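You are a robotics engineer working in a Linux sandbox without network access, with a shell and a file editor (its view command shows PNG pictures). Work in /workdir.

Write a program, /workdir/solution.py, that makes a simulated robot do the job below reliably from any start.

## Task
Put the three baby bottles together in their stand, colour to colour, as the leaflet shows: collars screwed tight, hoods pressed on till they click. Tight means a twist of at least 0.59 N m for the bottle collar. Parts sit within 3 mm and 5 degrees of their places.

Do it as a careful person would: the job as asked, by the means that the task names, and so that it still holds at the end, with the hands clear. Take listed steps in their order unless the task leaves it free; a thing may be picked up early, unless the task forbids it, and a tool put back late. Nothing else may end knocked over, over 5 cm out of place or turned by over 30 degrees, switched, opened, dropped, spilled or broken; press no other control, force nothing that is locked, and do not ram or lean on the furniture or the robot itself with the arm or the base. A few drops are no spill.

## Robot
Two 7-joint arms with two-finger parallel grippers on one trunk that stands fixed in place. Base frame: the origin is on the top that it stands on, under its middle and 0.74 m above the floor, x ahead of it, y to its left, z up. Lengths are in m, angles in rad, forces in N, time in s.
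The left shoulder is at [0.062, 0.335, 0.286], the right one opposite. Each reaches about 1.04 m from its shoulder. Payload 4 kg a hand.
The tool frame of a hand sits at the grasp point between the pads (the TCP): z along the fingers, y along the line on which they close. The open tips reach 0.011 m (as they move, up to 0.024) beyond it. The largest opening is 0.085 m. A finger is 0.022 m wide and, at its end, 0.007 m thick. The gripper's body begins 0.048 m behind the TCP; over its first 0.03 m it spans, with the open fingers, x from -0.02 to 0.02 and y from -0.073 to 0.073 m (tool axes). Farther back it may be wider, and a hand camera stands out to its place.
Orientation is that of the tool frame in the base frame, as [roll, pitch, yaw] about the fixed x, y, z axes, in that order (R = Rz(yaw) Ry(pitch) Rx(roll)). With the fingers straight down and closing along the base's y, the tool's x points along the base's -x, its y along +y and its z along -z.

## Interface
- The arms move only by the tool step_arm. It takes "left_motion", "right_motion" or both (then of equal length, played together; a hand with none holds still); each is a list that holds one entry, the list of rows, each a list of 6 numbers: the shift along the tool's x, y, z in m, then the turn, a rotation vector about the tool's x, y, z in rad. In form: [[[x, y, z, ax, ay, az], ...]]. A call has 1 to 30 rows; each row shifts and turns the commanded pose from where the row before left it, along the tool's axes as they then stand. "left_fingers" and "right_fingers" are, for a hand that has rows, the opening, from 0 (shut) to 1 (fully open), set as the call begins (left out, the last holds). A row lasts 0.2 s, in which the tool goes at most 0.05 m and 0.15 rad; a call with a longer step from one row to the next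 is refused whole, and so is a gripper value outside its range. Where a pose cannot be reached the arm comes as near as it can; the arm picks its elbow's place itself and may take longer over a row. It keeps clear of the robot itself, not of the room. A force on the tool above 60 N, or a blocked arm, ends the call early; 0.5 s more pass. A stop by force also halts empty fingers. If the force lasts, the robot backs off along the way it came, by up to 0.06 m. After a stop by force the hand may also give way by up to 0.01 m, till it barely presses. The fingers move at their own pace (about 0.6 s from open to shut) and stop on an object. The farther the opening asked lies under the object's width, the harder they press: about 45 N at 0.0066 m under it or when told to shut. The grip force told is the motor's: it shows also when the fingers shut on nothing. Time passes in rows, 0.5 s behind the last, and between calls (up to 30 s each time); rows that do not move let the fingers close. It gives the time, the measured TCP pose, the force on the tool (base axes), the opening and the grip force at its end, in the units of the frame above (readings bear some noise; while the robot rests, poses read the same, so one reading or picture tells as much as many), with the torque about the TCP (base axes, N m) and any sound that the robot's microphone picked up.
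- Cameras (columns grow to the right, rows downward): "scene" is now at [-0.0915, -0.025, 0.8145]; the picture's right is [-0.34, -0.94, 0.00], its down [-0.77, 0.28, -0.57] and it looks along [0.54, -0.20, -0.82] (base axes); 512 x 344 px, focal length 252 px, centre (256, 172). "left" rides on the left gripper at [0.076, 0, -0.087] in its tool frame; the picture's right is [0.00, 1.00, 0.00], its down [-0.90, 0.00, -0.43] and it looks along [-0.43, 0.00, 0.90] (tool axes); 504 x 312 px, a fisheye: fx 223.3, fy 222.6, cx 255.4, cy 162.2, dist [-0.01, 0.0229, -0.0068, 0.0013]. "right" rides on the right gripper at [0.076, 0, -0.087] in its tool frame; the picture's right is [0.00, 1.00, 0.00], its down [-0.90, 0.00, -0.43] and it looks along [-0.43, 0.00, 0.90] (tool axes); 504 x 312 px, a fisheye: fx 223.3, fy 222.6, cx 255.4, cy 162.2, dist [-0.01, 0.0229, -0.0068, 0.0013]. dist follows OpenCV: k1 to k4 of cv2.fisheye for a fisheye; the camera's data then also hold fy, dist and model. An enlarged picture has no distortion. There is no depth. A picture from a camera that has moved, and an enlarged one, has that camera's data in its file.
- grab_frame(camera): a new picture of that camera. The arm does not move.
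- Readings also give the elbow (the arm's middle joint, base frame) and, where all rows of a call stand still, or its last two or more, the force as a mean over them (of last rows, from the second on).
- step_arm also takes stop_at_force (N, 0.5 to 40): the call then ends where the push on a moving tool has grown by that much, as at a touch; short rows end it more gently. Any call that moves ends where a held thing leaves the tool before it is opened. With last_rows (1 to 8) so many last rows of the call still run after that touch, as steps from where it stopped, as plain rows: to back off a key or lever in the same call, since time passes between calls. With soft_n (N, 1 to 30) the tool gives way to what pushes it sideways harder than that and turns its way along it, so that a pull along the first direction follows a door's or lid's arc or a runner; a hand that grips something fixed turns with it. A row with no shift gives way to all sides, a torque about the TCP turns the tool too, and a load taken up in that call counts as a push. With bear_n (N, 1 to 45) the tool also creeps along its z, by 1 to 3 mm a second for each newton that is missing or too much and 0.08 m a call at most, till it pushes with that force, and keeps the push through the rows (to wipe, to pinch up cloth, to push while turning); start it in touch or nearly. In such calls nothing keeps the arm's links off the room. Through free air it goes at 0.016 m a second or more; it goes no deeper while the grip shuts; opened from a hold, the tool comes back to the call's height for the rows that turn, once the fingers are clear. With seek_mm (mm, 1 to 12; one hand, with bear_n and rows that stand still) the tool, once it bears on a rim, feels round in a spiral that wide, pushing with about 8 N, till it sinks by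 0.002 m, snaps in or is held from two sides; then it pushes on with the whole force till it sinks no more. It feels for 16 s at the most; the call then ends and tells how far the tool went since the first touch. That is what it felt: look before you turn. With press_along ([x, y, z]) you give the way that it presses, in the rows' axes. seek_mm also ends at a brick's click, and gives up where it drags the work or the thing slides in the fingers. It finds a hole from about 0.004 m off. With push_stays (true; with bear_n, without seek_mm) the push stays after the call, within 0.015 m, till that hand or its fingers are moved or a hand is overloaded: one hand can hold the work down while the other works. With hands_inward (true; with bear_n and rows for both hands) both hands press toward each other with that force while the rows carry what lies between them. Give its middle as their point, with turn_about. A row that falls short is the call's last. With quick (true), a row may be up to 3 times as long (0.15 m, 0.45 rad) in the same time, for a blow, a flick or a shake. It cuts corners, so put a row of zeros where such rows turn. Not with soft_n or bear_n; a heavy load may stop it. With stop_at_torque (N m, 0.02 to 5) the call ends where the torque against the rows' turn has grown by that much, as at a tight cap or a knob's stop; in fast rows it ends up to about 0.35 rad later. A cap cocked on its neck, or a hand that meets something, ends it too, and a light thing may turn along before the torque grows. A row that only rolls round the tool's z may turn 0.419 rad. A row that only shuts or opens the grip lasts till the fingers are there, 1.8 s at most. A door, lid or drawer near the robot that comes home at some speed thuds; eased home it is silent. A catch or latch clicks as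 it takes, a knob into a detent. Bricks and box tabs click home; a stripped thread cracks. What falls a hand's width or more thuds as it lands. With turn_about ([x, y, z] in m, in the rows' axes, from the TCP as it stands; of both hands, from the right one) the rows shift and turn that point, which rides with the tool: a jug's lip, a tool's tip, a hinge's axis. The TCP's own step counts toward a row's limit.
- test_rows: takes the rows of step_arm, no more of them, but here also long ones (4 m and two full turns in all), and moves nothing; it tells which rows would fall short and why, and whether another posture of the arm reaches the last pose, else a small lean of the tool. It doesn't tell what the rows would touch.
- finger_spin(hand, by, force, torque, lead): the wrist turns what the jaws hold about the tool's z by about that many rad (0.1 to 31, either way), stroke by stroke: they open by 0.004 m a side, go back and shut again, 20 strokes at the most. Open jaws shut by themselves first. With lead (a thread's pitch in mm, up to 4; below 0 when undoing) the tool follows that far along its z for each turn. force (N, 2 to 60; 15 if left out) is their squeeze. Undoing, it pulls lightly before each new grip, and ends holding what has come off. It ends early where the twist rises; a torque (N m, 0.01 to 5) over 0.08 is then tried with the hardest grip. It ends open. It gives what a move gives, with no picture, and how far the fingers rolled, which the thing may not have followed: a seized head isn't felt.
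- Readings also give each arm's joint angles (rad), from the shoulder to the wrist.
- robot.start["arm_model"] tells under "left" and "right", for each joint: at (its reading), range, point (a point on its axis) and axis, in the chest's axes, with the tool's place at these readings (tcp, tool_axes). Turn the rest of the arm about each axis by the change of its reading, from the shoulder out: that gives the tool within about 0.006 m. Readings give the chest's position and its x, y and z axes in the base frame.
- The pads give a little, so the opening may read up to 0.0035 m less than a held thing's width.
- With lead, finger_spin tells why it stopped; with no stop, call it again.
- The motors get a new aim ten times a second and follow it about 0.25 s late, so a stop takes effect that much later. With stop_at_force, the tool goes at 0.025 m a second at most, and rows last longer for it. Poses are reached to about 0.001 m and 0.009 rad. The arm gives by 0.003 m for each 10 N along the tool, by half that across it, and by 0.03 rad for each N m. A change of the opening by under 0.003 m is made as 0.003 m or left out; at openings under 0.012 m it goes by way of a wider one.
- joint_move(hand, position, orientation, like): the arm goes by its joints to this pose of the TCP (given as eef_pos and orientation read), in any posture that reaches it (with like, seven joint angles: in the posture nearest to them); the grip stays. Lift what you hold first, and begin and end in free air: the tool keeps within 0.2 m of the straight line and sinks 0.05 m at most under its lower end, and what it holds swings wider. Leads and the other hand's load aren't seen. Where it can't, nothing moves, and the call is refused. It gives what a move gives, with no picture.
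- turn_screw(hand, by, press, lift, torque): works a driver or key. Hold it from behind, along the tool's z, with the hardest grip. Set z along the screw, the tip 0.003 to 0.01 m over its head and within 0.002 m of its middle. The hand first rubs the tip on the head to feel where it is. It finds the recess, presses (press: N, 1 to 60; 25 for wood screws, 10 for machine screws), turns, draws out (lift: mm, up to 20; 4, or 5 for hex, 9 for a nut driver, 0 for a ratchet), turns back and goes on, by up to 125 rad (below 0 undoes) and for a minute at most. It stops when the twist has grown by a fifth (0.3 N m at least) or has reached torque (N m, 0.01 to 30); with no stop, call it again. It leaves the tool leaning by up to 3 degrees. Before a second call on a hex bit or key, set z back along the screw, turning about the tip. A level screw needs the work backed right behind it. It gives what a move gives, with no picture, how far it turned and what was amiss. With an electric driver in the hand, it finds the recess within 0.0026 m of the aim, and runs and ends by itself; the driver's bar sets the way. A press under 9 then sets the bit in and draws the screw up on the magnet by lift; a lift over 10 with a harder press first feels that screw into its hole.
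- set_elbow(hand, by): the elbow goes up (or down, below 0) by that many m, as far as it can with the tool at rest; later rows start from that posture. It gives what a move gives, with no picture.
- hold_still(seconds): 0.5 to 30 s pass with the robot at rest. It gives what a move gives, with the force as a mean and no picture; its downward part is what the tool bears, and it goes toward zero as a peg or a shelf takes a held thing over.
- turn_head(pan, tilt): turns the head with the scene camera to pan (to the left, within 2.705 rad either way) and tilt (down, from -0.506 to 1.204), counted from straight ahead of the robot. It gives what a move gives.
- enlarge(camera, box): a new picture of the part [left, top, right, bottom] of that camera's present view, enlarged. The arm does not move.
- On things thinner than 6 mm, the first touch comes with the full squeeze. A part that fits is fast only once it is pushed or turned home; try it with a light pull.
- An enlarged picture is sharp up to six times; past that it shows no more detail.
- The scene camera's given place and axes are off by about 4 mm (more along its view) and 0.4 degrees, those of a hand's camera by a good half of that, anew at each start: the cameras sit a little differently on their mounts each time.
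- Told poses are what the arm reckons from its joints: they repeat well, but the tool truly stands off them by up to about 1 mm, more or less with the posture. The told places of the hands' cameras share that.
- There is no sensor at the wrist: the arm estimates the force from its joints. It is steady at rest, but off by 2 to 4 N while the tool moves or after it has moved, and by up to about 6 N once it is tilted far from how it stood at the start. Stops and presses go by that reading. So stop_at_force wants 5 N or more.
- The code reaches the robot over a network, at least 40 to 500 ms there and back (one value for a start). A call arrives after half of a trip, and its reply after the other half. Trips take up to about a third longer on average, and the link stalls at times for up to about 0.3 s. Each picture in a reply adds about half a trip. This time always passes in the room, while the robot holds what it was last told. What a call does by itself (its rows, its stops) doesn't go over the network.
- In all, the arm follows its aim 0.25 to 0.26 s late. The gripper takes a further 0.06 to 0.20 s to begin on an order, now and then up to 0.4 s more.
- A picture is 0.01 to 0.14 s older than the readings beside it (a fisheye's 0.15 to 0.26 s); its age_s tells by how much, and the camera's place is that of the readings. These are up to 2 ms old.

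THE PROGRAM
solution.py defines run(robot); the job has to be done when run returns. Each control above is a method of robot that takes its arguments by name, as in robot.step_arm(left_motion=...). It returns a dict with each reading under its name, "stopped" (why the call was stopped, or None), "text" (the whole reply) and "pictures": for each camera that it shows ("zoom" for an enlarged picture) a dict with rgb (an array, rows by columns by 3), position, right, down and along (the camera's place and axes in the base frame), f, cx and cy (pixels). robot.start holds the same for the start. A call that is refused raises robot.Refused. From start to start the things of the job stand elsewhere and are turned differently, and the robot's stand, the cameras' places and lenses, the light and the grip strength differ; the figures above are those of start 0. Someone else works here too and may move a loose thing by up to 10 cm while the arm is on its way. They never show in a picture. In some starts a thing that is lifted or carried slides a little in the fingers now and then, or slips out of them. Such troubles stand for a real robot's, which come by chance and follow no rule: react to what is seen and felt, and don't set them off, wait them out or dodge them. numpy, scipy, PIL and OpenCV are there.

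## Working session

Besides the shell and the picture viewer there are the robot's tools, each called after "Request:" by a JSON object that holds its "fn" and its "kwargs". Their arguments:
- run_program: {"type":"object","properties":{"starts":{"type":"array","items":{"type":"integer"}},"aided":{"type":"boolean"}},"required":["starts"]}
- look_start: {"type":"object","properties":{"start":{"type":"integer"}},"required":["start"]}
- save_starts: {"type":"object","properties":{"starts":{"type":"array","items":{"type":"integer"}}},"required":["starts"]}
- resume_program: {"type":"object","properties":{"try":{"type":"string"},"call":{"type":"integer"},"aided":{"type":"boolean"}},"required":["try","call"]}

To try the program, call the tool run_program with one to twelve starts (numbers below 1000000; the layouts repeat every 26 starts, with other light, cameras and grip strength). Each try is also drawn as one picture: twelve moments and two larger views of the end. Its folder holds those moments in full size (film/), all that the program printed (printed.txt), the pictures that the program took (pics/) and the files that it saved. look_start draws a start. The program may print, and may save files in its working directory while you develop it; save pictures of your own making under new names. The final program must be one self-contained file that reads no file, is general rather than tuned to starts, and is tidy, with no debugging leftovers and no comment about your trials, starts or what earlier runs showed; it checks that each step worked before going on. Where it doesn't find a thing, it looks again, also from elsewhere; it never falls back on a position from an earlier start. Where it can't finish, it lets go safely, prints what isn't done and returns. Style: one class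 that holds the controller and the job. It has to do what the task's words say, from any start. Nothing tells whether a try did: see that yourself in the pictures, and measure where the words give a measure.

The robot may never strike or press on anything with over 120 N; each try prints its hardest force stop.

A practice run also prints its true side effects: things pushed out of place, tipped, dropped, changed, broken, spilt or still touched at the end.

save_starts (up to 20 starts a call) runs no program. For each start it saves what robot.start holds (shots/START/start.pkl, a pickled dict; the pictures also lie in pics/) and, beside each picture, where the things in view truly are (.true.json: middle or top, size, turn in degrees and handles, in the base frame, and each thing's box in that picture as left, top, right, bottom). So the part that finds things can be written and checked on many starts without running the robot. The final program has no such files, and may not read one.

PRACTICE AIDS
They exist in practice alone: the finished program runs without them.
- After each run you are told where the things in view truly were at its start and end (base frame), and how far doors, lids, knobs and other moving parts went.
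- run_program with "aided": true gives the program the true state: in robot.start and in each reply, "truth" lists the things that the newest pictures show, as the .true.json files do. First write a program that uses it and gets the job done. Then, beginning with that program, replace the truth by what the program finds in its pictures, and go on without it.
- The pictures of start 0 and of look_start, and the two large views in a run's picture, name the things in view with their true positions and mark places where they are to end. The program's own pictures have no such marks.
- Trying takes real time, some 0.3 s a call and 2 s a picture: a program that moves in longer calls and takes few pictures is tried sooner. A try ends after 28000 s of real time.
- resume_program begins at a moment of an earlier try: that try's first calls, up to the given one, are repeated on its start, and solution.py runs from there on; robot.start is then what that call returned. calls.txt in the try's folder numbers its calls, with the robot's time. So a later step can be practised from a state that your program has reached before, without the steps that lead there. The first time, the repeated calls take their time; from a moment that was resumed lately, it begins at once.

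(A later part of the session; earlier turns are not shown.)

```bash
cd /workdir; wc -l job.py; sed -n 1,420p job.py
```

```text
974 job.py
"""Puts three baby bottles together in their stand: bottles, teats, collars, hoods."""
from itertools import product
from types import SimpleNamespace as Thing

import cv2
import numpy as np
from scipy.spatial import ConvexHull
from scipy.spatial.transform import Rotation

UP = np.array([0., 0., 1.])
HANDS = ('left', 'right')
COLOURS = ('pink', 'blue', 'green')
KINDS = ('bottle', 'teat', 'collar', 'hood')

# Colours as points of the log-chromaticity plane, counted from grey.
GREY = np.array([-.01, -.06])
TINTS = {'pink': (.40, .03), 'blue': (-.39, -.54), 'green': (-.41, .21), 'amber': (.16, .52)}

# Round things as (radius, height) outlines. The dome is what shows of a teat above its collar.
OUTLINES = {
    'bottle': [(.023, 0), (.025, .003), (.025, .082), (.017, .095), (.017, .109)],
    'teat': [(.0125, 0), (.0125, .006), (.017, .006), (.017, .008), (.0125, .008), (.012, .016), (.009, .023),
             (.005, .027), (.0055, .034), (.003, .041)],
    'collar': [(.023, 0), (.023, .011), (.0208, .011), (.0208, .0165)],
    'hood': [(.023, 0), (.023, .040), (.020, .044)],
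    'ring': [(.0325, 0), (.0325, 0)]}
OUTLINES['dome'] = [(.0122, .011)] + OUTLINES['teat'][5:]
BORES = {'collar': (.0135, .0165), 'ring': (.0272, 0)}
BAND = (.033, .071)
COLUMNS = {'bottle': [(.025, .088), (.018, .109)], 'teat': [(.017, .008), (.0125, .024), (.006, .041)],
           'collar': [(.0235, .017)], 'hood': [(.023, .044)]}
SEATS = {'ring': .034, 'bottle': .006, 'teat': .109, 'collar': .103, 'hood': .114}
STAND = (.25, .08, .034)
PITCH = .081
SHEET = (.42, .134, .265)  # the leaflet's width, how far it leans back, and its height
CIRCLE = np.array([[np.cos(a), np.sin(a)] for a in np.linspace(0, 2 * np.pi, 40, endpoint=False)])

# How parts are held: the fingertips' height over the foot, the width there, and the openings around it and on it.
GRIPS = {'bottle': Thing(tips=.050, width=.050, around=.068, shut=.040),
         'teat': Thing(tips=.0115, width=.024, around=.042, shut=.014),
         'collar': Thing(tips=.0017, width=.047, around=.062, shut=.030),
         'hood': Thing(tips=.016, width=.044, around=.062, shut=.040)}
UPPER_ARM, FOREARM, HAND = .4208, .3143, .310
READY = [0, 0, 1.35, 0, 1.75, 0]
PARKED = [0, 0, .35, 0, 1.9, 0]
TILTS = np.radians([-30, -20, -10, 0, 8, 16, 24, 32, 40])
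ROLLS = np.linspace(-2.8, 2.8, 41)
STILL = [0.] * 6


# ---------------------------------------------------------------- geometry

def unit(v):
    return v / (np.linalg.norm(v, axis=-1, keepdims=True) + 1e-12)


def wrap(angle):
    return (angle + np.pi) % (2 * np.pi) - np.pi


def level(angle):
    return np.stack([np.cos(angle), np.sin(angle), 0 * angle], -1)


def turned(vector):
    return Rotation.from_rotvec(vector).as_matrix()


def frames(yaw, tilt):
    """Tool axes, as columns, with the camera's side toward yaw and the fingers tilted that way from straight down."""
    yaw, tilt = np.broadcast_arrays(yaw, tilt)
    c, s = np.cos(tilt)[..., None], np.sin(tilt)[..., None]
    return np.stack([level(yaw) * c + UP * s, level(yaw - np.pi / 2), level(yaw) * s - UP * c], -1)


def tip_reach(opening):
    return .011 + .0545 * (np.sqrt(1 - ((opening / 2 - .0048) / .0572) ** 2) - .752)


def grip_point(kind, foot, yaw, tilt):
    """Where the TCP is when the pads' ends hold an upright part."""
    grip = GRIPS[kind]
    pinch = foot + UP * np.asarray(grip.tips + .006 * np.cos(tilt) + .011 * abs(np.sin(tilt)))[..., None]
    return pinch - frames(yaw, tilt)[..., 2] * (tip_reach(grip.width) - .006)


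def hand_balls(opening):
    """The hand as balls (x, y, z, radius) in the tool frame."""
    a, tip, knuckle = opening / 2, tip_reach(opening), .029 + .31 * opening
    half = [(x, a + .0035, tip - z, .004) for x in (-.007, .007) for z in (.004, .016)]
    half += [(0, a + .006, tip - .024, .01), (0, a + .017, tip - .046, .013), (0, knuckle, -.05, .018),
             (0, knuckle, -.075, .018), (.06, .033, -.155, .024)]
    middle = [(0, 0, -.072, .024), (0, 0, -.115, .044), (0, 0, -.16, .046), (.083, 0, -.097, .027), (.06, 0, -.155, .024),
              (-.045, 0, -.11, .03), (0, 0, -.21, .05), (0, 0, -.26, .05), (0, 0, -HAND, .055)]
    return np.array(half + [(x, -y, z, r) for x, y, z, r in half] + middle)


def finger_blocks(opening):
    """The corners of blocks, in the tool frame, that cover the fingers and the palm."""
    a, tip = opening / 2, tip_reach(opening)
    blocks = [np.array(list(product((-.022, .022), (-.075, .075), (-.046, -.08))))]
    for side in (-1, 1):
        blocks.append(np.array(list(product((-.0122, .0122), (side * (a - .001), side * (a + .016)), (tip + .0012, tip - .04)))))
        blocks.append(np.array([(x, side * y, z) for x in (-.021, .021) for y, z in
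                                ((a + .002, tip - .035), (a + .034, tip - .035), (.075, -.06), (.005, -.06))]))
    return blocks


def to_segment(points, a, b):
    share = np.clip(((points - a) * (b - a)).sum(-1) / ((b - a) ** 2).sum(-1), 0, 1)
    return np.linalg.norm(points - a - share[..., None] * (b - a), axis=-1)


def outside(*gaps):
    """The distance to a solid, from the distances to its faces."""
    gaps = np.array(np.broadcast_arrays(*gaps))
    return np.linalg.norm(np.maximum(gaps, 0), axis=0) + np.minimum(gaps.max(0), 0)


def solid(kind, colour, foot, axis=UP):
    return Thing(kind=kind, colour='amber' if kind in ('teat', 'dome') else colour, foot=np.array(foot, float), axis=axis)


def circles(outline, foot, axis):
    a = unit(np.cross(axis, [1., 0, 0] if abs(axis[0]) < .9 else [0, 1., 0]))
    r, h = np.array(outline, float).T
    return foot + h[:, None, None] * axis + r[:, None, None] * (CIRCLE @ np.array([a, np.cross(axis, a)]))


def rims(thing):
    return circles(OUTLINES[thing.kind], thing.foot, thing.axis)


def sheet_points(poses, across, upward):
    """Points of leaflets whose lower edges have their middles at (x, y, yaw); 0 to 1 spans the sheet."""
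    x, y, yaw = (poses[..., i, None] for i in range(3))
    u, v = (across - .5) * SHEET[0], upward * SHEET[1]
    return np.stack([x + u * np.cos(yaw) - v * np.sin(yaw), y + u * np.sin(yaw) + v * np.cos(yaw),
                     upward * SHEET[2] + 0 * x], -1)


# ---------------------------------------------------------------- pictures

def bend(view, angle):
    return angle * (1 + sum(k * angle ** (2 * i + 2) for i, k in enumerate(view['dist'])))


def project(view, points):
    v = (points - view['position']) @ np.array([view['right'], view['down'], view['along']]).T
    if view.get('model') == 'fisheye':
        r = np.hypot(v[..., 0], v[..., 1]) + 1e-9
        scale = bend(view, np.minimum(np.arctan2(r, v[..., 2]), 1.6)) / r
    else:
        scale = 1 / np.maximum(v[..., 2], .01)
    return v[..., :2] * scale[..., None] * [view['f'], view.get('fy', view['f'])] + [view['cx'], view['cy']]


def on_level(view, pixel, z):
    """The point at height z that a pixel shows."""
    xy = (np.asarray(pixel) - [view['cx'], view['cy']]) / [view['f'], view.get('fy', view['f'])]
    if view.get('model') == 'fisheye':
        angles = np.linspace(0, 1.5, 200)
        xy = unit(xy) * np.tan(np.interp(np.linalg.norm(xy), bend(view, angles), angles))
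    ray = xy[0] * view['right'] + xy[1] * view['down'] + view['along']
    return view['position'] + ray * (z - view['position'][2]) / min(ray[2], -1e-3)


def sample(view, image, points):
    """An image's values at these points, and which of them are in the picture."""
    u, v = np.moveaxis(np.round(project(view, points)).astype(int), -1, 0)
    inside = (u >= 0) & (v >= 0) & (u < image.shape[1]) & (v < image.shape[0])
    return image[np.clip(v, 0, image.shape[0] - 1), np.clip(u, 0, image.shape[1] - 1)] * inside, inside


def tint(view, colour):
    """How strongly, from 0 to 1, each pixel shows this colour."""
    if 'chroma' not in view:
        rgb = cv2.GaussianBlur(view['rgb'].astype(np.float32), (0, 0), .6)
        r, g, b = np.moveaxis(np.log(rgb + 8), -1, 0)
        view['chroma'] = np.stack([(r - g) / 2 ** .5, (r + g - 2 * b) / 6 ** .5], -1) - GREY
        view['light'] = rgb.max(-1)
    if colour not in view:
        a, b = TINTS[colour]
        along, across = np.moveaxis(view['chroma'] @ np.array([[a, -b], [b, a]]) / (a * a + b * b), -1, 0)
        along = along - 1.5 * np.maximum(abs(across) - .25 * along, 0)
        cast = np.clip(np.percentile(np.append(along[along < .45], 0), 80), 0, .25)
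        share = np.clip((along - cast - .13) / .45, 0, 1).astype(np.float32)
        beside = cv2.dilate(view['light'] * share, np.ones((5, 5)))
        view[colour] = share * np.clip(3 * view['light'] / (beside + 1) - 1, 0, 1)
    return view[colour]


def paint(canvas, pixels, value):
    hull = cv2.convexHull(np.round(np.clip(pixels.reshape(-1, 2), -1e4, 1e4) * 64).astype(np.int32))
    cv2.fillConvexPoly(canvas, hull, value, cv2.LINE_AA, 6)


def silhouette(canvas, to_canvas, eye, things, colour):
    """Draws where these things, the farthest first, show the colour."""
    for thing in things:
        def fill(outline, value):
            edges = to_canvas(circles(outline, thing.foot, thing.axis))
            for i in range(max(len(edges) - 1, 1)):
                paint(canvas, edges[i:i + 2], value)
        outline, value = OUTLINES[thing.kind], 255 * (thing.colour == colour)
        if thing.kind == 'bottle':
            low, high = [(.025, z) for z in BAND]
            height = (eye - thing.foot) @ thing.axis
            fill([(.025, STAND[2] - SEATS['bottle']), low], 0)
            fill([low, high], value)
            if not BAND[0] < height < BAND[1]:
                fill([high] + outline[2:] if height > BAND[1] else outline[:2] + [low], 0)
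        else:
            fill(outline, value)
            if thing.kind in BORES:
                fill([BORES[thing.kind]], 0)
    return canvas.astype(np.float32) / 255


def match(view, colour, model, start, hidden=(), size=128, blurs=(5., 2.5, 1.2)):
    """Fits the things that model(x) lists to a picture; x holds lengths. Hidden blocks count for nothing.

    The score is the overlap between the drawn and the seen colour, from 0 to 1."""
    x = np.array(start, float)
    corners = np.concatenate([project(view, rims(t)).reshape(-1, 2) for t in model(x) if t.colour == colour])
    span = np.ptp(corners, axis=0).max()
    scale = size / (1.5 * span + 4)
    shift = size / 2 - scale * (corners.min(0) + corners.max(0)) / 2
    warp = np.c_[np.eye(2) * scale, shift + scale / 2]
    source = tint(view, colour)
    seen = cv2.warpAffine(cv2.GaussianBlur(source, (0, 0), .4 / scale) if scale < .7 else source, warp, (size, size))
    free = cv2.warpAffine(np.full(source.shape, 255, np.uint8), warp, (size, size))

    def to_canvas(points):
        return project(view, points) * scale + shift

    def draw(x):
        return silhouette(np.zeros((size, size), np.uint8), to_canvas, view['position'], model(x), colour)

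    def smooth(image, blur):
        return cv2.GaussianBlur(image * free, (0, 0), blur)

    for block in hidden:
        paint(free, to_canvas(block), 0)
    free = (free > 250).astype(np.float32)
    step = .05 / size
    for blur in blurs:
        soft = np.hypot(blur, .7 * scale)
        reach = cv2.getStructuringElement(cv2.MORPH_ELLIPSE, (int(size * .08 + 1.5 * soft) * 2 + 1,) * 2)
        near = cv2.dilate(draw(x), reach) > .5
        target = smooth(seen, blur)[near]
        for _ in range(5):
            slopes = [smooth(draw(x + d) - draw(x - d), soft)[near] / 2 for d in step * np.eye(len(x))]
            system = np.column_stack(slopes + [smooth(draw(x), soft)[near]])
            normal = system.T @ system + 1e-3 * np.eye(len(x) + 1)
            *move, gain = np.linalg.solve(normal, system.T @ target)
            move = np.clip(step * np.array(move) / max(gain, .15), -.008, .008)
            x += move
            if abs(move).max() < .1 * step:
                break
    whole = draw(x)
    _, blobs = cv2.connectedComponents((seen * free > .3).astype(np.uint8))
    near |= np.isin(blobs, blobs[(whole > .5) & (blobs > 0)])
    drawn = smooth(whole, soft)[near] * np.clip(gain, .35 if model(x)[-1].kind == 'ring' else .85, 1)
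    target = smooth(seen, blur)[near]
    return Thing(x=x, things=model(x), score=np.minimum(drawn, target).sum() / (np.maximum(drawn, target).sum() + 1e-6),
                 shown=(whole * free).sum() / (whole.sum() + 1e-6), pixels=span, canvas=(seen, whole, free))


def sightings(view, hidden=()):
    """The upright parts and the stand's rings that a picture shows, each with a score."""
    middles = {'bottle': .052, 'teat': .012, 'collar': .012, 'hood': .024, 'ring': SEATS['ring']}
    found = []
    for colour in TINTS:
        _, _, boxes, centres = cv2.connectedComponentsWithStats((tint(view, colour) > .3).astype(np.uint8))
        for box, centre in zip(boxes[1:], centres[1:]):
            spot = on_level(view, centre, .03)
            width = max(box[2:4]) / np.ptp(project(view, circles([(.005, 0)], spot, UP))[0], axis=0).max() * .01
            if box[4] < 12 or not .02 < width < .13 or np.hypot(*spot[:2]) > 1.3:
                continue
            fits = []
            for kind in ['teat'] if colour == 'amber' else ['bottle', 'collar', 'hood', 'ring']:
                start = on_level(view, centre, middles[kind])[:2]
                if kind == 'bottle':
                    start += .012 * unit(start - view['position'][:2])
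                z = SEATS['ring'] * (kind == 'ring')
                fits.append(match(view, colour, lambda x: [solid(kind, colour, [*x, z])], start, hidden, 48, (1.2,)))
            fit = max(fits, key=lambda f: f.score * (f.shown > .6))
            if fit.score > .5 and fit.shown > .6:
                thing = fit.things[0]
                thing.score = fit.score - .3 * (1 - fit.shown) - 1.5 / fit.pixels
                found.append(thing)
    return found


def find_leaflet(view, near):
    """The pose and score of the printed sheet of the leaflet's size that stands out best around a place."""
    grey = cv2.GaussianBlur(np.log(view['rgb'].min(-1).astype(np.float32) + 15), (0, 0), .7)
    paper = cv2.morphologyEx(grey, cv2.MORPH_CLOSE, np.ones((3, 3)))
    strokes = cv2.dilate(cv2.morphologyEx(grey, cv2.MORPH_BLACKHAT, np.ones((7, 7))), np.ones((5, 5)))
    ink = cv2.blur(np.clip((strokes - .08) / .15, 0, 1), (5, 5))
    line = np.linspace(.05, .95, 10)
    face = [g.ravel() for g in np.meshgrid(line, line[::2] + .05)]

    def border(poses, gap):
        a, b = gap / SHEET[0], gap / np.hypot(*SHEET[1:])
        return sheet_points(poses, np.r_[line, line, 0 * line - a, 0 * line + 1 + a],
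                            np.r_[0 * line - b, 0 * line + 1 + b, line, line])

    def score(poses, gap):
        (inner, a), (outer, b) = sample(view, paper, border(poses, -gap)), sample(view, paper, border(poses, gap))
        edge = (np.clip(inner - outer, -.1, .3) / .3 * a * b).mean(1)
        printed = sample(view, ink, sheet_points(poses, *face))[0].mean(1)
        return edge + printed - .5 * sample(view, ink, border(poses, .04))[0].mean(1)

    def grid(*spans):
        return np.stack(np.meshgrid(*spans), -1).reshape(-1, 3)

    poses = grid(np.arange(-.66, .67, .03), np.arange(-.66, .67, .03), np.arange(-np.pi, np.pi, .15))
    poses = poses[poses[:, 1] * np.cos(poses[:, 2]) > poses[:, 0] * np.sin(poses[:, 2])] + [*near[:2], 0]
    for gap, keep, step in ((.02, 30, .012), (.012, 8, .005), (.006, 3, .002)):
        poses = poses[np.argsort(-score(poses, gap))[:keep]]
        poses = (poses[:, None] + grid(*[np.arange(-2, 3)] * 3) * [step, step, 4 * step]).reshape(-1, 3)
    scores = score(poses, .005)
    return poses[scores.argmax()], scores.max()


# ---------------------------------------------------------------- the robot at work

class BottleAssembler:
    def __init__(self, robot):
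        self.robot = robot
        self.now = dict(robot.start)
        self.chest = np.array(self.now['chest position'])
        self.models = self.now['arm_model']
        self.shoulders = {h: self.chest + self.models[h]['point'][1] for h in HANDS}
        self.homes = {h: self.bearing(h, self.pose(h)[0]) for h in HANDS}
        self.lenses = {h: self.mounted(h, self.now['pictures'][h]) for h in HANDS}
        self.first_pan = self.now['head pan, tilt'][0]
        self.mount_errors = {}
        self.hand = None          # the arm that is out; the other is parked
        self.held = None          # the part in that hand, in the tool frame
        self.seen = []            # sightings of loose parts and rings
        self.holes = {}           # colour: the middle of its ring
        self.fitted = {c: [] for c in COLOURS}
        self.tight = set()
        self.leaflet = None
        self.open_air = [self.pose(h)[0][:2] + .1 * CIRCLE for h in HANDS]
        self.open_air += [self.shoulders[h][:2] + .1 * CIRCLE for h in HANDS]

    # ------------------------------------------------------------ readings

    def call(self, name, **arguments):
        reply = getattr(self.robot, name)(**arguments)
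        self.now.update(reply)
        return reply

    def pose(self, hand=None):
        hand = hand or self.hand
        return np.array(self.now[hand + '_eef_pos']), Rotation.from_euler('xyz', self.now[hand + '_orientation']).as_matrix()

    def stance(self):
        """The working hand's TCP, yaw and tilt."""
        point, axes = self.pose()
        return point, np.arctan2(axes[0, 1], -axes[1, 1]), np.arctan2(axes[2, 0], -axes[2, 2])

    def opening(self):
        return self.now[self.hand + '_gripper_width']

    def bearing(self, hand, point):
        offset = point - self.shoulders[hand]
        return np.arctan2(offset[..., 1], offset[..., 0])

    def mounted(self, hand, view):
        """A hand camera's data in the tool frame."""
        point, axes = self.pose(hand)
        return {**view, 'position': (view['position'] - point) @ axes,
                **{k: view[k] @ axes for k in ('right', 'down', 'along')}}

    # ------------------------------------------------------------ what stands where

    def stack(self, colour, xy=None):
        """The parts fitted in one hole, from the bottom up."""
        xy = self.holes[colour][:2] if xy is None else xy
        return [solid(kind, colour, [*xy, SEATS[kind]]) for kind in self.fitted[colour]]

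    def stand(self):
        """The stand's middle and its long axis."""
        rings = np.array(list(self.holes.values()))
        return rings.mean(0), unit(rings[-1] - rings[0])

    def loose(self):
        """The best sighting of each part that is still to be fitted, and of each teat up to their number."""
        wanted = [(kind, 'amber' if kind == 'teat' else c) for c in COLOURS for kind in KINDS if kind not in self.fitted[c]]
        if self.held:
            wanted.remove((self.held.kind, self.held.colour))
        middle = self.stand()[0] if self.holes else None

        def trust(thing):
            return thing.score - (0 if middle is None else max(0, np.linalg.norm(thing.foot - middle) - .65))
        parts = []
        for thing in sorted(self.seen, key=trust, reverse=True):
            apart = all(np.linalg.norm(thing.foot - other.foot) > .03 for other in parts)
            if (thing.kind, thing.colour) in wanted and trust(thing) > .48 and apart:
                wanted.remove((thing.kind, thing.colour))
                parts.append(thing)
        return parts

    def forget(self, foot):
        self.seen = [t for t in self.seen if np.linalg.norm((t.foot - foot)[:2]) > .03]

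    def find_stand(self):
        """Sets the holes from the best three rings that lie in a row."""
        best = 0
        for rings in product(*([t for t in self.seen if t.kind == 'ring' and t.colour == c] for c in COLOURS)):
            feet = np.array([t.foot for t in rings])
            feet -= feet.mean(0)
            line = np.linalg.svd(feet)[2][0]
            places = np.argsort(np.argsort(feet @ line)) - 1
            score = sum(t.score for t in rings)
```

```bash
cd /workdir; sed -n 420,1000p job.py
```

```text
            score = sum(t.score for t in rings)
            if abs(feet - PITCH * places[:, None] * line).max() < .008 and score > best:
                best = score
                self.holes = {rings[i].colour: rings[i].foot for i in np.argsort(places)}

    # ------------------------------------------------------------ reach and clearance

    def leeway(self, hand, point, yaw, tilt, opening, skip=None, carrying=False):
        """For tool poses: how far they lie within the arm's reach, and how far hand and arm keep from all else."""
        axes, shoulder = frames(yaw, tilt), self.shoulders[hand]
        wrist = point - HAND * axes[..., 2]
        span = np.linalg.norm(wrist - shoulder, axis=-1)
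        line = unit(wrist - shoulder)
        foot = np.clip((UPPER_ARM ** 2 - FOREARM ** 2 + span ** 2) / (2 * span), 0, UPPER_ARM)[..., None]
        elbow = shoulder + foot * line + np.sqrt(UPPER_ARM ** 2 - foot ** 2) * unit(UP - line * line[..., 2:])
        forearm = unit(wrist - elbow)
        outward = level(self.bearing(hand, wrist))
        straight = (forearm * axes[..., 2]).sum(-1)
        side = forearm - straight[..., None] * axes[..., 2]
        roll = wrap(yaw - self.bearing(hand, point))
        last = roll + wrap(np.arctan2(*[((side + .25 * outward) * axes[..., i]).sum(-1) for i in (1, 0)]) - roll)
        reach = np.min([UPPER_ARM + FOREARM - .008 - span, span - .255, .2 * (1.98 - np.arccos(np.clip(straight, -1, 1))),
                        .2 * (2.85 - abs(last)), .2 * ((side * outward).sum(-1) + .05),
                        np.linalg.norm((wrist - shoulder)[..., :2], axis=-1) - .12,
                        .2 * (2.7 - abs(self.bearing(hand, point)))], axis=0)

        balls = hand_balls(opening)
        if carrying and self.held:
            columns = COLUMNS[self.held.kind]
            radius = columns[0][0]
            heights = (.6 * radius, max(columns[-1][1] - radius, .6 * radius))
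            balls = np.vstack([[(*(self.held.foot + z * self.held.axis), radius) for z in heights], balls])
        centres = point[..., None, :] + balls[:, :3] @ np.swapaxes(axes, -1, -2)
        own = np.minimum(to_segment(centres, shoulder * [1, 1, 0], shoulder) - .062,
                         to_segment(centres, shoulder, elbow[..., None, :]) - .058) - balls[:, 3]
        links = [wrist + (elbow - wrist) * s for s in (.25, .5, .75, 1)] + [elbow + (shoulder - elbow) * s for s in (.25, .5)]
        centres = np.concatenate([centres, np.stack(links, -2)], -2)
        radii = np.r_[balls[:, 3], [.052] * len(links)]
        gaps = self.distance(hand, centres, skip) - radii
        above = centres[..., 2] - radii + np.where(radii < .015, .05, -.004)
        return reach, np.minimum(np.minimum(gaps, above).min(-1), own.min(-1))

    def distance(self, hand, points, skip=None):
        """The distance from points to the nearest thing, less a margin for how well its place is known."""
        other = self.shoulders[HANDS[hand == 'left']]
        gaps = [to_segment(points, a, b) - r for a, b, r in (
            (other * [1, 1, 0], other + .75 * UP, .07),
            (np.array([.01, 0, .02]), np.array([-.07, 0, .06]), .055),
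            (np.array([0, 0, .08]), np.array([-.16, 0, .85]), .038))]
        things = self.loose() + [t for c in self.holes for t in self.stack(c)]
        columns = [(*t.foot[:2], r, t.foot[2] + h) for t in things for r, h in COLUMNS[t.kind]
                   if skip is None or np.linalg.norm((t.foot - skip)[:2]) > .025]
        if columns:
            x, y, r, top = np.array(columns).T
            gaps.append(outside(np.hypot(points[..., :1] - x, points[..., 1:2] - y) - r, points[..., 2:] - top).min(-1) - .002)
        if self.holes:
            middle, line = self.stand()
            gaps.append(outside(abs((points - middle) @ line) - STAND[0] / 2,
                                abs((points - middle) @ np.cross(line, UP)) - STAND[1] / 2, points[..., 2] - STAND[2]) - .003)
        air = self.open_air + [t.foot[:2] + .13 * CIRCLE for t in things] + [h[:2] + .15 * CIRCLE for h in self.holes.values()]
        if self.leaflet is not None:
            x, y, yaw = self.leaflet
            u, v, z = (points - [x, y, 0]) @ level(yaw), (points - [x, y, 0]) @ level(yaw + np.pi / 2), points[..., 2]
            face = (z * SHEET[1] - v * SHEET[2]) / np.hypot(*SHEET[1:])
            gaps.append(outside(abs(u) - SHEET[0] / 2, np.max([face, v - .195, z - SHEET[2]], axis=0)) - .015)
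            air.append(sheet_points(self.leaflet, np.array([0, 1.]), np.array([1.4, 1.4]))[:, :2])
        # Walls can only be outside the hull of places that are known to be free.
        walls = ConvexHull(np.concatenate(air)).equations
        gaps.append(.04 - (points[..., :2] @ walls[:, :2].T + walls[:, 2]).max(-1))
        return np.min(gaps, axis=0)

    def effort(self, hand, kind, foot, opening, rise):
        """For each tilt and roll, how awkward it is to hold a part at this foot and lift it; infinite if it can't be."""
        tilt, roll = np.meshgrid(TILTS, ROLLS, indexing='ij')
        yaw = self.bearing(hand, foot) + roll
        point = grip_point(kind, foot, yaw, tilt)
        reach, gap = np.min([self.leeway(hand, point + z * UP, yaw, tilt, opening, foot) for z in (0, rise)], axis=0)
        cost = (3 * abs(tilt) - tilt * (tilt < 0) + .1 * roll ** 2
                + 3 * np.maximum(1 - gap / .025, 0) ** 2 + 1.5 * np.maximum(1 - reach / .025, 0) ** 2)
        return np.where((reach > 0) & (gap > 0), cost, np.inf)

    def switch_cost(self, hand):
        return .6 * (hand != self.hand) + .6 * (hand not in self.mount_errors)

    def plan(self, part, seat):
        """The easiest arm, tilt and yaws that take a part from where it stands to a seat."""
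        grip = GRIPS[part.kind]
        plans = []
        for hand in HANDS:
            take = self.effort(hand, part.kind, part.foot, grip.around, .13 if part.kind == 'bottle' else .08)
            give = self.effort(hand, part.kind, seat, grip.width + .012, .13 if part.kind == 'bottle' else .07)
            for tilt, a, b in zip(TILTS, take, give):
                plans.append(Thing(cost=a.min() + b.min() + self.switch_cost(hand), hand=hand, tilt=tilt, part=part, seat=seat,
                                   take=self.bearing(hand, part.foot) + ROLLS[a.argmin()],
                                   give=self.bearing(hand, seat) + ROLLS[b.argmin()]))
        return min(plans, key=lambda p: p.cost)

    def plan_strokes(self, colour):
        """The easiest arm and tilt to screw a collar with, and the yaws between which it can turn."""
        foot = np.array([*self.holes[colour][:2], SEATS['collar']])
        plans = []
        for hand in HANDS:
            for tilt, costs in zip(TILTS, self.effort(hand, 'collar', foot, .058, .05)):
                for low, high in product(range(len(ROLLS)), repeat=2):
                    if 4 <= high - low <= 28:
                        cost = costs[low:high + 1].max() + 3 / (ROLLS[high] - ROLLS[low]) + self.switch_cost(hand)
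                        plans.append((cost, hand, tilt, *(self.bearing(hand, foot) + ROLLS[[high, low]])))
        cost, hand, tilt, first, last = min(plans)
        return Thing(cost=cost, hand=hand, tilt=tilt, first=first, last=last)

    # ------------------------------------------------------------ moving

    def play(self, rows, opening=None, **options):
        """Plays rows with the working hand; tells why they ended early, if they did."""
        if opening is not None:
            options[self.hand + '_fingers'] = min(float(opening) / .085, 1.)
        for i in range(0, len(rows), 30):
            reply = self.call('step_arm', **{self.hand + '_motion': [np.array(rows[i:i + 30], float).tolist()]}, **options)
            if reply['stopped']:
                return reply['stopped']
        return None

    def rows_through(self, poses, step=.045):
        (point, axes), rows = self.pose(), []
        for goal, goal_axes in poses:
            shift, turn = goal - point, Rotation.from_matrix(axes.T @ goal_axes).as_rotvec()
            count = int(max(np.linalg.norm(shift) / step, np.linalg.norm(turn) / .145)) + 1
            for _ in range(count):
                rows.append([*(shift @ axes / count), *(turn / count)])
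                axes = axes @ turned(turn / count)
            point = goal
        return rows

    def glide(self, point, axes=None, opening=None, via=(), within=.003, step=.045, **options):
        """Moves through free air, then corrects until the TCP is that near the point."""
        axes = self.pose()[1] if axes is None else axes
        for _ in range(4):
            stopped = self.play(self.rows_through([*via, (point, axes)], step) + [STILL] * 2, opening, **options)
            if stopped:
                raise RuntimeError(f'a move was stopped: {stopped}')
            here, turn = self.pose()
            miss = np.linalg.norm(here - point) + .05 * Rotation.from_matrix(turn.T @ axes).magnitude()
            if miss < within or miss > .04:
                break
            via, opening = (), None
        if miss > max(2 * within, .004):
            raise RuntimeError(f'the arm fell {miss * 1000:.0f} mm short')

    def travel(self, point, yaw, tilt, opening=None, within=.004):
        """Goes to a pose by the shortest of a family of arcs around the shoulder that keeps clear of everything."""
        hand, shoulder = self.hand, self.shoulders[self.hand]
        start, goal = (np.array([np.linalg.norm((p - shoulder)[:2]), self.bearing(hand, p), p[2],
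                                 wrap(a - self.bearing(hand, p)), b]) for p, a, b in (self.stance(), (point, yaw, tilt)))
        share = np.linspace(0, 1, 31)
        paths = []
        for lift, swing, rising in product((0, .04, .08, .14, .22), (0, .06, -.06, .14, -.14), (0, .2)):
            across = np.clip((share - rising) / (1 - 2 * rising), 0, 1)
            path = start + (goal - start) * across[:, None]
            path[:, 0] += swing * np.sin(np.pi * across)
            top = max(start[2], goal[2]) + lift
            path[:, 2] = (np.interp(share, [0, rising, 1 - rising, 1], [start[2], top, top, goal[2]]) if rising
                          else path[:, 2] + lift * np.sin(np.pi * share) ** .5)
            paths.append(path)

        def unfold(path):
            r, bearing, z, roll, lean = np.moveaxis(path, -1, 0)
            return shoulder * [1, 1, 0] + level(bearing) * r[..., None] + UP * z[..., None], bearing + roll, lean

        points, yaws, tilts = unfold(np.array(paths))
        reach, gap = self.leeway(hand, points, yaws, tilts, max(opening or 0, self.opening()), carrying=True)
        beats = np.maximum(np.linalg.norm(np.diff(points, axis=1), axis=-1) / .04,
                           np.hypot(np.diff(yaws), np.diff(tilts)) / .13)
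        harm = sum(np.maximum(np.minimum(m[:, [0, -1]].min(1) - .002, floor) - m.min(1), 0) for m, floor in ((gap, .008), (reach, 0)))
        cost = beats.sum(1) + 8 * (beats * np.maximum(1 - gap[:, 1:] / .035, 0) ** 2).sum(1) + 1e4 * harm
        best = cost.argmin()
        if harm[best] > .012:
            raise RuntimeError('no clear way there')
        clock = np.r_[0, np.cumsum(beats[best] + 1e-6)]
        ticks = np.linspace(0, clock[-1], int(clock[-1]) + 2)[1:-1]
        points, yaws, tilts = unfold(np.stack([np.interp(ticks, clock, column) for column in paths[best].T], -1))
        self.glide(point, frames(yaw, tilt), opening, list(zip(points, frames(yaws, tilts))), within)

    def posture(self, hand, angles):
        """The TCP, the tool axes and all joint angles of a posture that faces the way the arm first did."""
        model = self.models[hand]
        angles = [self.homes[hand] * model['axis'][0][2], *angles]
        point, axes = np.array(model['tcp']), np.array(model['tool_axes']).T
        for i in reversed(range(7)):
            turn = turned(unit(np.array(model['axis'][i])) * (angles[i] - model['at'][i]))
            point, axes = model['point'][i] + turn @ (point - model['point'][i]), turn @ axes
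        return point + self.chest, axes, angles

    def fold(self, hand, angles):
        point, axes, angles = self.posture(hand, angles)
        self.call('joint_move', hand=hand, position=point.tolist(), like=[float(a) for a in angles],
                  orientation=Rotation.from_matrix(axes).as_euler('xyz').tolist())

    def park(self):
        if self.hand:
            self.travel(self.posture(self.hand, READY)[0], self.homes[self.hand], 0., within=.02)
            self.fold(self.hand, PARKED)
            self.hand = None

    def bring_out(self, hand):
        if hand != self.hand:
            self.park()
            self.fold(hand, READY)
            self.hand = hand

    def rise(self, by, opening=None):
        self.glide(self.pose()[0] + by * UP, opening=opening, within=.02)

    def bear(self, force, count, **options):
        """Presses straight down for that many rows."""
        return self.play([STILL] * count, bear_n=force, press_along=(-UP @ self.pose()[1]).tolist(), **options)

    # ------------------------------------------------------------ looking

    def camera_at(self, point, axes):
        lens = self.lenses[self.hand]
        return {**lens, 'position': point + axes @ lens['position'], **{k: axes @ lens[k] for k in ('right', 'down', 'along')}}

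    def picture(self, box):
        """An enlarged picture of the working hand's camera, with the camera's true place."""
        view = dict(self.call('enlarge', camera=self.hand, box=[int(v) for v in box])['pictures']['zoom'])
        shift, turn = np.split(self.mount_errors.get(self.hand, np.zeros(6)), 2)
        axes = self.pose()[1]
        view['position'] = view['position'] + axes @ shift
        view.update({k: turned(axes @ turn) @ view[k] for k in ('right', 'down', 'along')})
        return view

    def close_up(self, things, margin):
        camera = self.camera_at(*self.pose())
        pixels = np.concatenate([project(camera, rims(t)).reshape(-1, 2) for t in things])
        margin *= camera['f'] / np.linalg.norm(things[-1].foot - camera['position'])
        limits = np.array(camera['rgb'].shape[1::-1])
        return self.picture([*np.clip(pixels.min(0) - margin, 0, limits - 40), *np.clip(pixels.max(0) + margin, 40, limits)])

    def in_hand(self, point, axes):
        return solid(self.held.kind, self.held.colour, point + axes @ self.held.foot, axes @ self.held.axis)

    def hiding(self, target, point, axes, opening, held=True):
        """Blocks that cover, from a hand pose, whatever may hide the target or be taken for it."""
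        blocks = [point + block @ axes.T for block in finger_blocks(opening)]
        eye = self.camera_at(point, axes)['position']
        others = [self.in_hand(point, axes)] if self.held and held else []
        for thing in self.loose() + [t for c in self.holes for t in self.stack(c) + [solid('ring', c, self.holes[c])]]:
            in_front = np.linalg.norm(rims(thing).mean((0, 1)) - eye) < np.linalg.norm(target.foot - eye)
< truncated lines 249-271 >
...    camera['position'], [top], top.colour)
            free = np.pad(np.ones(np.array(drawn.shape) - 60, np.uint8), 30)
            for block in self.hiding(top, point, axes, opening):
                paint(free, project(camera, block), 0)
            cost += 4 * (1 - (drawn * free).sum() / (drawn.sum() + 1)) + 2 * max(np.arccos(sight @ camera['along']) - .35, 0)
            if top.kind == 'bottle':
                cost += 8 * max(.45 - np.arccos(min(abs(sight @ top.axis), 1)), 0)
            if cost < best[0]:
                best = (cost, point)
        return best[1]

    def locate(self, things):
        """Looks closely at a part, or at a ring with what stands in it, and fits where they stand."""
        top = things[-1]
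        view = self.close_up([t for t in things if t.colour == top.colour], .022)
        hidden = self.hiding(top, *self.pose(), self.opening())
        with_ring = len(things) > 1 and things[0].colour == top.colour

        def model(x):
            return [solid(t.kind, t.colour, [*(x[2:] if with_ring and t.kind == 'ring' else x[:2]), t.foot[2]], t.axis) for t in things]

        rough = match(view, top.colour, lambda x: model(np.r_[x, x]), top.foot[:2], hidden, 64, (6., 3., 1.2))
        fit = match(view, top.colour, model, np.tile(rough.x, 1 + with_ring), hidden, blurs=(2.5, 1.2))
        fit.view = view
        return fit

    def inspect(self, things, hover, yaw, tilt, opening=None):
        """Goes to see these things from near a hover point, and gives their fit."""
        self.travel(self.viewpoint(things, hover, yaw, tilt, opening or self.opening()), yaw, tilt, opening)
        return self.locate(things)

    def pile(self, colour):
        """What can be seen at a hole, the topmost thing last."""
        things = [solid('ring', colour, self.holes[colour])] + self.stack(colour)
        if things[-1].kind == 'collar':
            things[-2] = solid('dome', colour, things[-2].foot)
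        return things

    def calibrate(self):
        """Finds how the hand's camera truly sits, by viewing one thing with the wrist turned several ways."""
        targets = [[p] for p in self.loose() if p.kind != 'bottle']
        targets += [self.pile(c) for c in self.holes if self.fitted[c][-1:] != ['bottle']]
        choices = []
        for things, tilt in product(targets, (0., .4, -.35)):
            top, poses = things[-1], []
            for (back, rise), roll in product(((-.005, .07), (.06, .09)), np.linspace(-2.2, 2.2, 9)):
                yaw = self.bearing(self.hand, top.foot) + roll
                point = top.foot + UP * (OUTLINES[top.kind][-1][1] + rise) - (back + .1 * tilt) * level(yaw)
                poses.append((point, yaw))
            points, yaws = map(np.array, zip(*poses))
            reach, gap = self.leeway(self.hand, points, yaws, np.full(len(yaws), tilt), .085)
            usable = ((reach > .005) & (gap > .015)).reshape(2, -1)
            worth = usable.sum() - 8 * abs(tilt) + 2 * (top.kind in ('ring', 'collar'))
            if usable.any(1).all():
                rounds = [np.flatnonzero(row) + len(row) * i for i, row in enumerate(usable)]
                picks = [r[np.round(np.linspace(0, len(r) - 1, 3)).astype(int)] for r in rounds]
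                choices.append((worth, things, tilt, [poses[i] for i in sorted({*picks[0], *picks[1]}, key=lambda i: (i % 9, i))]))
        if not choices:
            raise RuntimeError('nothing in reach to check the camera on')
        _, things, tilt, poses = max(choices, key=lambda c: c[0])
        system, sides = [np.c_[np.diag([.1] * 3 + [.05] * 3), np.zeros((6, 2))]], [np.zeros(6)]
        for point, yaw in poses:
            self.travel(point, yaw, tilt, .085)
            fit = self.locate(things)
            if fit.score < .7:
                self.lost(things[-1])
            things, axes = fit.things, self.pose()[1]
            if fit.shown > .8:
                sight = rims(things[-1]).mean((0, 1)) - fit.view['position']
                onto_level = np.c_[np.eye(2), -sight[:2] / sight[2]] @ axes
                system.append(np.c_[onto_level, onto_level @ np.cross(np.eye(3), sight @ axes).T, -np.eye(2)])
                sides.append(-things[-1].foot[:2])
        system, sides = np.vstack(system), np.concatenate(sides)
        errors = np.linalg.lstsq(system, sides, rcond=None)[0]
        self.misfit = (system @ errors - sides)[6:]
        if len(sides) < 12 or abs(self.misfit).max() > .001:
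            raise RuntimeError('the views for checking the camera disagree')
        self.mount_errors[self.hand] = errors[:6]

    def gauge(self):
        """Measures how the held part sits between the fingers."""
        point, axes = self.pose()
        was = self.in_hand(point, axes)
        view = self.close_up([was], .012)
        hidden = self.hiding(was, point, axes, self.opening(), held=False)
        ahead = np.cross(axes[:, 1], was.axis)
        pinch = GRIPS[was.kind].tips + .006

        def model(x):
            axis = turned(axes[:, 1] * x[3] / .02) @ was.axis
            foot = was.foot + x[0] * ahead + x[1] * axes[:, 1] + x[2] * was.axis + pinch * (was.axis - axis)
            return [solid(was.kind, was.colour, foot, axis)]

        plain = match(view, was.colour, lambda x: model([*x, 0, 0]), [0, 0], hidden)
        full = match(view, was.colour, model, [*plain.x, 0, 0], hidden, blurs=(2.5, 1.2))
        self.gauged = plain, full
        if plain.score > .8 and was.kind != 'bottle':
            self.held.foot = self.held.foot + plain.x[0] * ahead @ axes

    def survey(self, pan):
        """Looks over the table with the scene camera."""
        self.park()
        self.call('turn_head', pan=float(np.clip(pan, -2.7, 2.7)), tilt=1.05)
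        whole = self.call('grab_frame', camera='scene')['pictures']['scene']
        height, width = whole['rgb'].shape[:2]
        views = [dict(self.call('enlarge', camera='scene', box=[int(v) for v in (x * width, y * height, (x + .4) * width, (y + .4) * height)])['pictures']['zoom'])
                 for x, y in product((0, .3, .6), repeat=2)]
        if self.leaflet is None:
            sure = sorted((t for view in views for t in sightings(view) if t.kind in ('collar', 'hood', 'ring')), key=lambda t: -t.score)
            if sure:
                pose, score = find_leaflet(whole, np.median([t.foot for t in sure[:12]], axis=0))
                self.leaflet = pose if score > .7 else None
        for view in views:
            self.note(view)

    def note(self, view, hidden=()):
        """Keeps what a picture shows of loose parts."""
        hidden = list(hidden) + [rims(t) for c in self.holes for t in self.stack(c)]
        if self.leaflet is not None:
            hidden += [sheet_points(self.leaflet, np.array([a, a + .25] * 2), np.array([0, 0, 1, 1.])) for a in np.arange(4) / 4]
        self.seen += sightings(view, hidden)
        if not self.holes:
            self.find_stand()

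    def look_around(self):
        point, axes = self.pose()
        height, width = self.lenses[self.hand]['rgb'].shape[:2]
        for x, y in product((.1, .45), (0, .33)):
            view = self.picture([x * width, y * height, (x + .45) * width, (y + .5) * height])
            self.note(view, [point + block @ axes.T for block in finger_blocks(self.opening())])

    def look_from(self, hand, point, yaw, tilt):
        reach, gap = self.leeway(hand, point, np.array(yaw), np.array(tilt), .085)
        if reach > 0 and gap > .01:
            self.bring_out(hand)
            self.travel(point, yaw, tilt, .085)
            self.look_around()

    def search(self, found, near=None):
        """Looks from more and more places until found() holds."""
        def looks():
            if near is not None and self.hand:
                bearing = self.bearing(self.hand, near)
                far = np.clip(np.linalg.norm((near - self.shoulders[self.hand])[:2]), .3, .55)
                yield self.look_from(self.hand, self.shoulders[self.hand] * [1, 1, 0] + far * level(bearing) + .3 * UP, bearing, .15)
            if near is not None or not self.seen:
                yield self.survey(self.first_pan)
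            if self.leaflet is None:
                for side in (.8, -.8):
                    yield self.survey(self.first_pan + side)
            known = [t.foot for t in self.loose()] + list(self.holes.values())
            middle = np.median(known, axis=0) if known else np.zeros(3)
            for hand in sorted(HANDS, key=lambda h: np.linalg.norm(self.shoulders[h] - middle)):
                for side, (far, tilt) in product((0, .7, -.7), ((.33, .05), (.45, .5))):
                    bearing = self.bearing(hand, middle) + side
                    yield self.look_from(hand, self.shoulders[hand] * [1, 1, 0] + far * level(bearing) + .42 * UP, bearing, tilt)
            for side in (.8, -.8):
                yield self.survey(self.first_pan + side)
        return found() or any(found() for _ in looks())

    def all_found(self):
        return bool(self.holes) and len(self.loose()) + sum(map(len, self.fitted.values())) == len(KINDS) * len(COLOURS)

    def lost(self, thing):
        """Looks for what isn't where it was seen, then has the step begin anew."""
        self.forget(thing.foot)
        self.search(self.all_found, thing.foot)
        raise RuntimeError(f'the {thing.colour} {thing.kind} was not where it had been seen')

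    # ------------------------------------------------------------ handling parts

    def take(self, part, yaw, tilt):
        grip, rise = GRIPS[part.kind], .09 if part.kind == 'bottle' else .07
        fit = self.inspect([part], grip_point(part.kind, part.foot, yaw, tilt) + rise * UP, yaw, tilt, grip.around)
        if fit.score < .7:
            self.lost(part)
        self.forget(part.foot)
        part.foot, part.score = fit.things[0].foot, 1.
        self.seen.append(part)
        point, axes = grip_point(part.kind, part.foot, yaw, tilt), frames(yaw, tilt)
        if self.leeway(self.hand, point, np.array(yaw), np.array(tilt), grip.around, part.foot)[1] < -.002:
            raise RuntimeError(f'no room for the fingers at the {part.kind}')
        over = OUTLINES[part.kind][-1][1] - grip.tips + .012
        self.travel(point + over * UP, yaw, tilt, within=.002)
        self.glide(point, axes, within=.001, stop_at_force=12)
        self.play([STILL] * 2, grip.shut)
        if abs(self.opening() - grip.width) > .005:
            self.play([STILL], grip.around)
            self.rise(rise)
            raise RuntimeError(f'the fingers missed the {part.kind}')
        point, axes = self.pose()
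        self.held = solid(part.kind, part.colour, (part.foot - point) @ axes * [1, 0, 1], UP @ axes)
        self.forget(part.foot)
        self.rise(.085 if part.kind == 'bottle' else .06)

    def let_go(self):
        self.play([STILL], GRIPS[self.held.kind].width + .012)
        self.held = None

    def foot_height(self):
        return self.in_hand(*self.pose()).foot[2]

    def put(self, colour, yaw, tilt):
        """Sets the held part in its place on the bottle of this colour."""
        kind = self.held.kind
        seat, top = {'bottle': (.006, .034), 'teat': (.109, .115), 'collar': (.109, .15), 'hood': (.119, .15)}[kind]
        axes = frames(yaw, tilt)
        pile = self.pile(colour)
        hover = np.array([*self.holes[colour][:2], max(top + .03, .135)]) - axes @ self.held.foot
        fit = self.inspect(pile, hover, yaw, tilt)
        if fit.score < .65:
            raise RuntimeError('the stand is not where it was')
        self.holes[colour] = fit.things[0].foot
        self.gauge()
        target = fit.things[-1].foot * [1, 1, 0] - axes @ self.held.foot
        self.glide(target + (seat + .012 if kind != 'bottle' else top + .008) * UP, axes, via=[(np.r_[target[:2], self.pose()[0][2]], axes), (target + (top + .006) * UP, axes)], within=.0005, step=.02)
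        self.bear(8, 14 if kind == 'bottle' else 8)
        if self.foot_height() > seat + .002:
            self.bear(12, 5, seek_mm=4)
        if self.foot_height() > seat + .002:
            raise RuntimeError(f'the {kind} does not go in')
        if kind == 'hood':
            self.bear(28, 8)
        self.let_go()
        self.fitted[colour].append(kind)
        self.rise(.075)

    def screw(self, colour):
        plan = self.plan_strokes(colour)
        self.bring_out(plan.hand)
        if plan.hand not in self.mount_errors:
            self.calibrate()
        foot = np.array([*self.holes[colour][:2], .107])
        fit = self.inspect(self.pile(colour), grip_point('collar', foot, plan.first, plan.tilt) + .07 * UP, plan.first, plan.tilt, .058)
        foot[:2] = fit.things[-1].foot[:2]
        point = grip_point('collar', foot, plan.first, plan.tilt)
        self.travel(point + .055 * UP, plan.first, plan.tilt)
        self.glide(point, frames(plan.first, plan.tilt), within=.001, stop_at_force=12)
        for stroke in range(int(22 / (plan.first - plan.last)) + 1):
            self.play([STILL] * 2, .03)
            self.bear(25, 5)
            point, axes = self.pose()
            count = int((plan.first - plan.last) / .14)
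            stopped = self.play([[0, 0, 0, *(-.14 * UP @ axes)]] * count, bear_n=25, press_along=(-UP @ axes).tolist(),
                                turn_about=((foot - point) @ axes).tolist(), stop_at_torque=.2)
            self.play([STILL], .058)
            yaws = np.linspace(plan.first - wrap(plan.first - self.stance()[1] - np.pi) - np.pi, plan.first, 12)[1:]
            foot[2] = max(.102, foot[2] - .0035 * count * .14 / 6.28)
            poses = [(grip_point('collar', foot, y, plan.tilt), frames(y, plan.tilt)) for y in yaws]
            self.glide(*poses[-1], via=poses[:-1], within=.001)
            if stopped:
                break
        self.rise(.075)

    # ------------------------------------------------------------ the job

    def fit_next(self, kind):
        plans = [(self.plan(part, np.array([*self.holes[c][:2], SEATS[kind]])), c)
                 for part in self.loose() if part.kind == kind for c in COLOURS
                 if part.colour in (c, 'amber') and len(self.fitted[c]) == KINDS.index(kind)]
        plan, colour = min(plans, key=lambda p: p[0].cost)
        self.bring_out(plan.hand)
        if plan.hand not in self.mount_errors:
            self.calibrate()
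        self.take(plan.part, plan.take, plan.tilt)
        self.put(colour, plan.give, plan.tilt)
        if kind == 'collar':
            self.screw(colour)

    def run(self):
        for self.hand in HANDS:
            self.rise(.36 - self.pose()[0][2])
        for hand in HANDS:
            self.fold(hand, READY)
            self.fold(hand, PARKED)
        self.hand = None
        self.search(self.all_found)
        for kind in KINDS:
            for _ in range(3):
                self.fit_next(kind)
        self.park()


def run(robot):
    BottleAssembler(robot).run()
```

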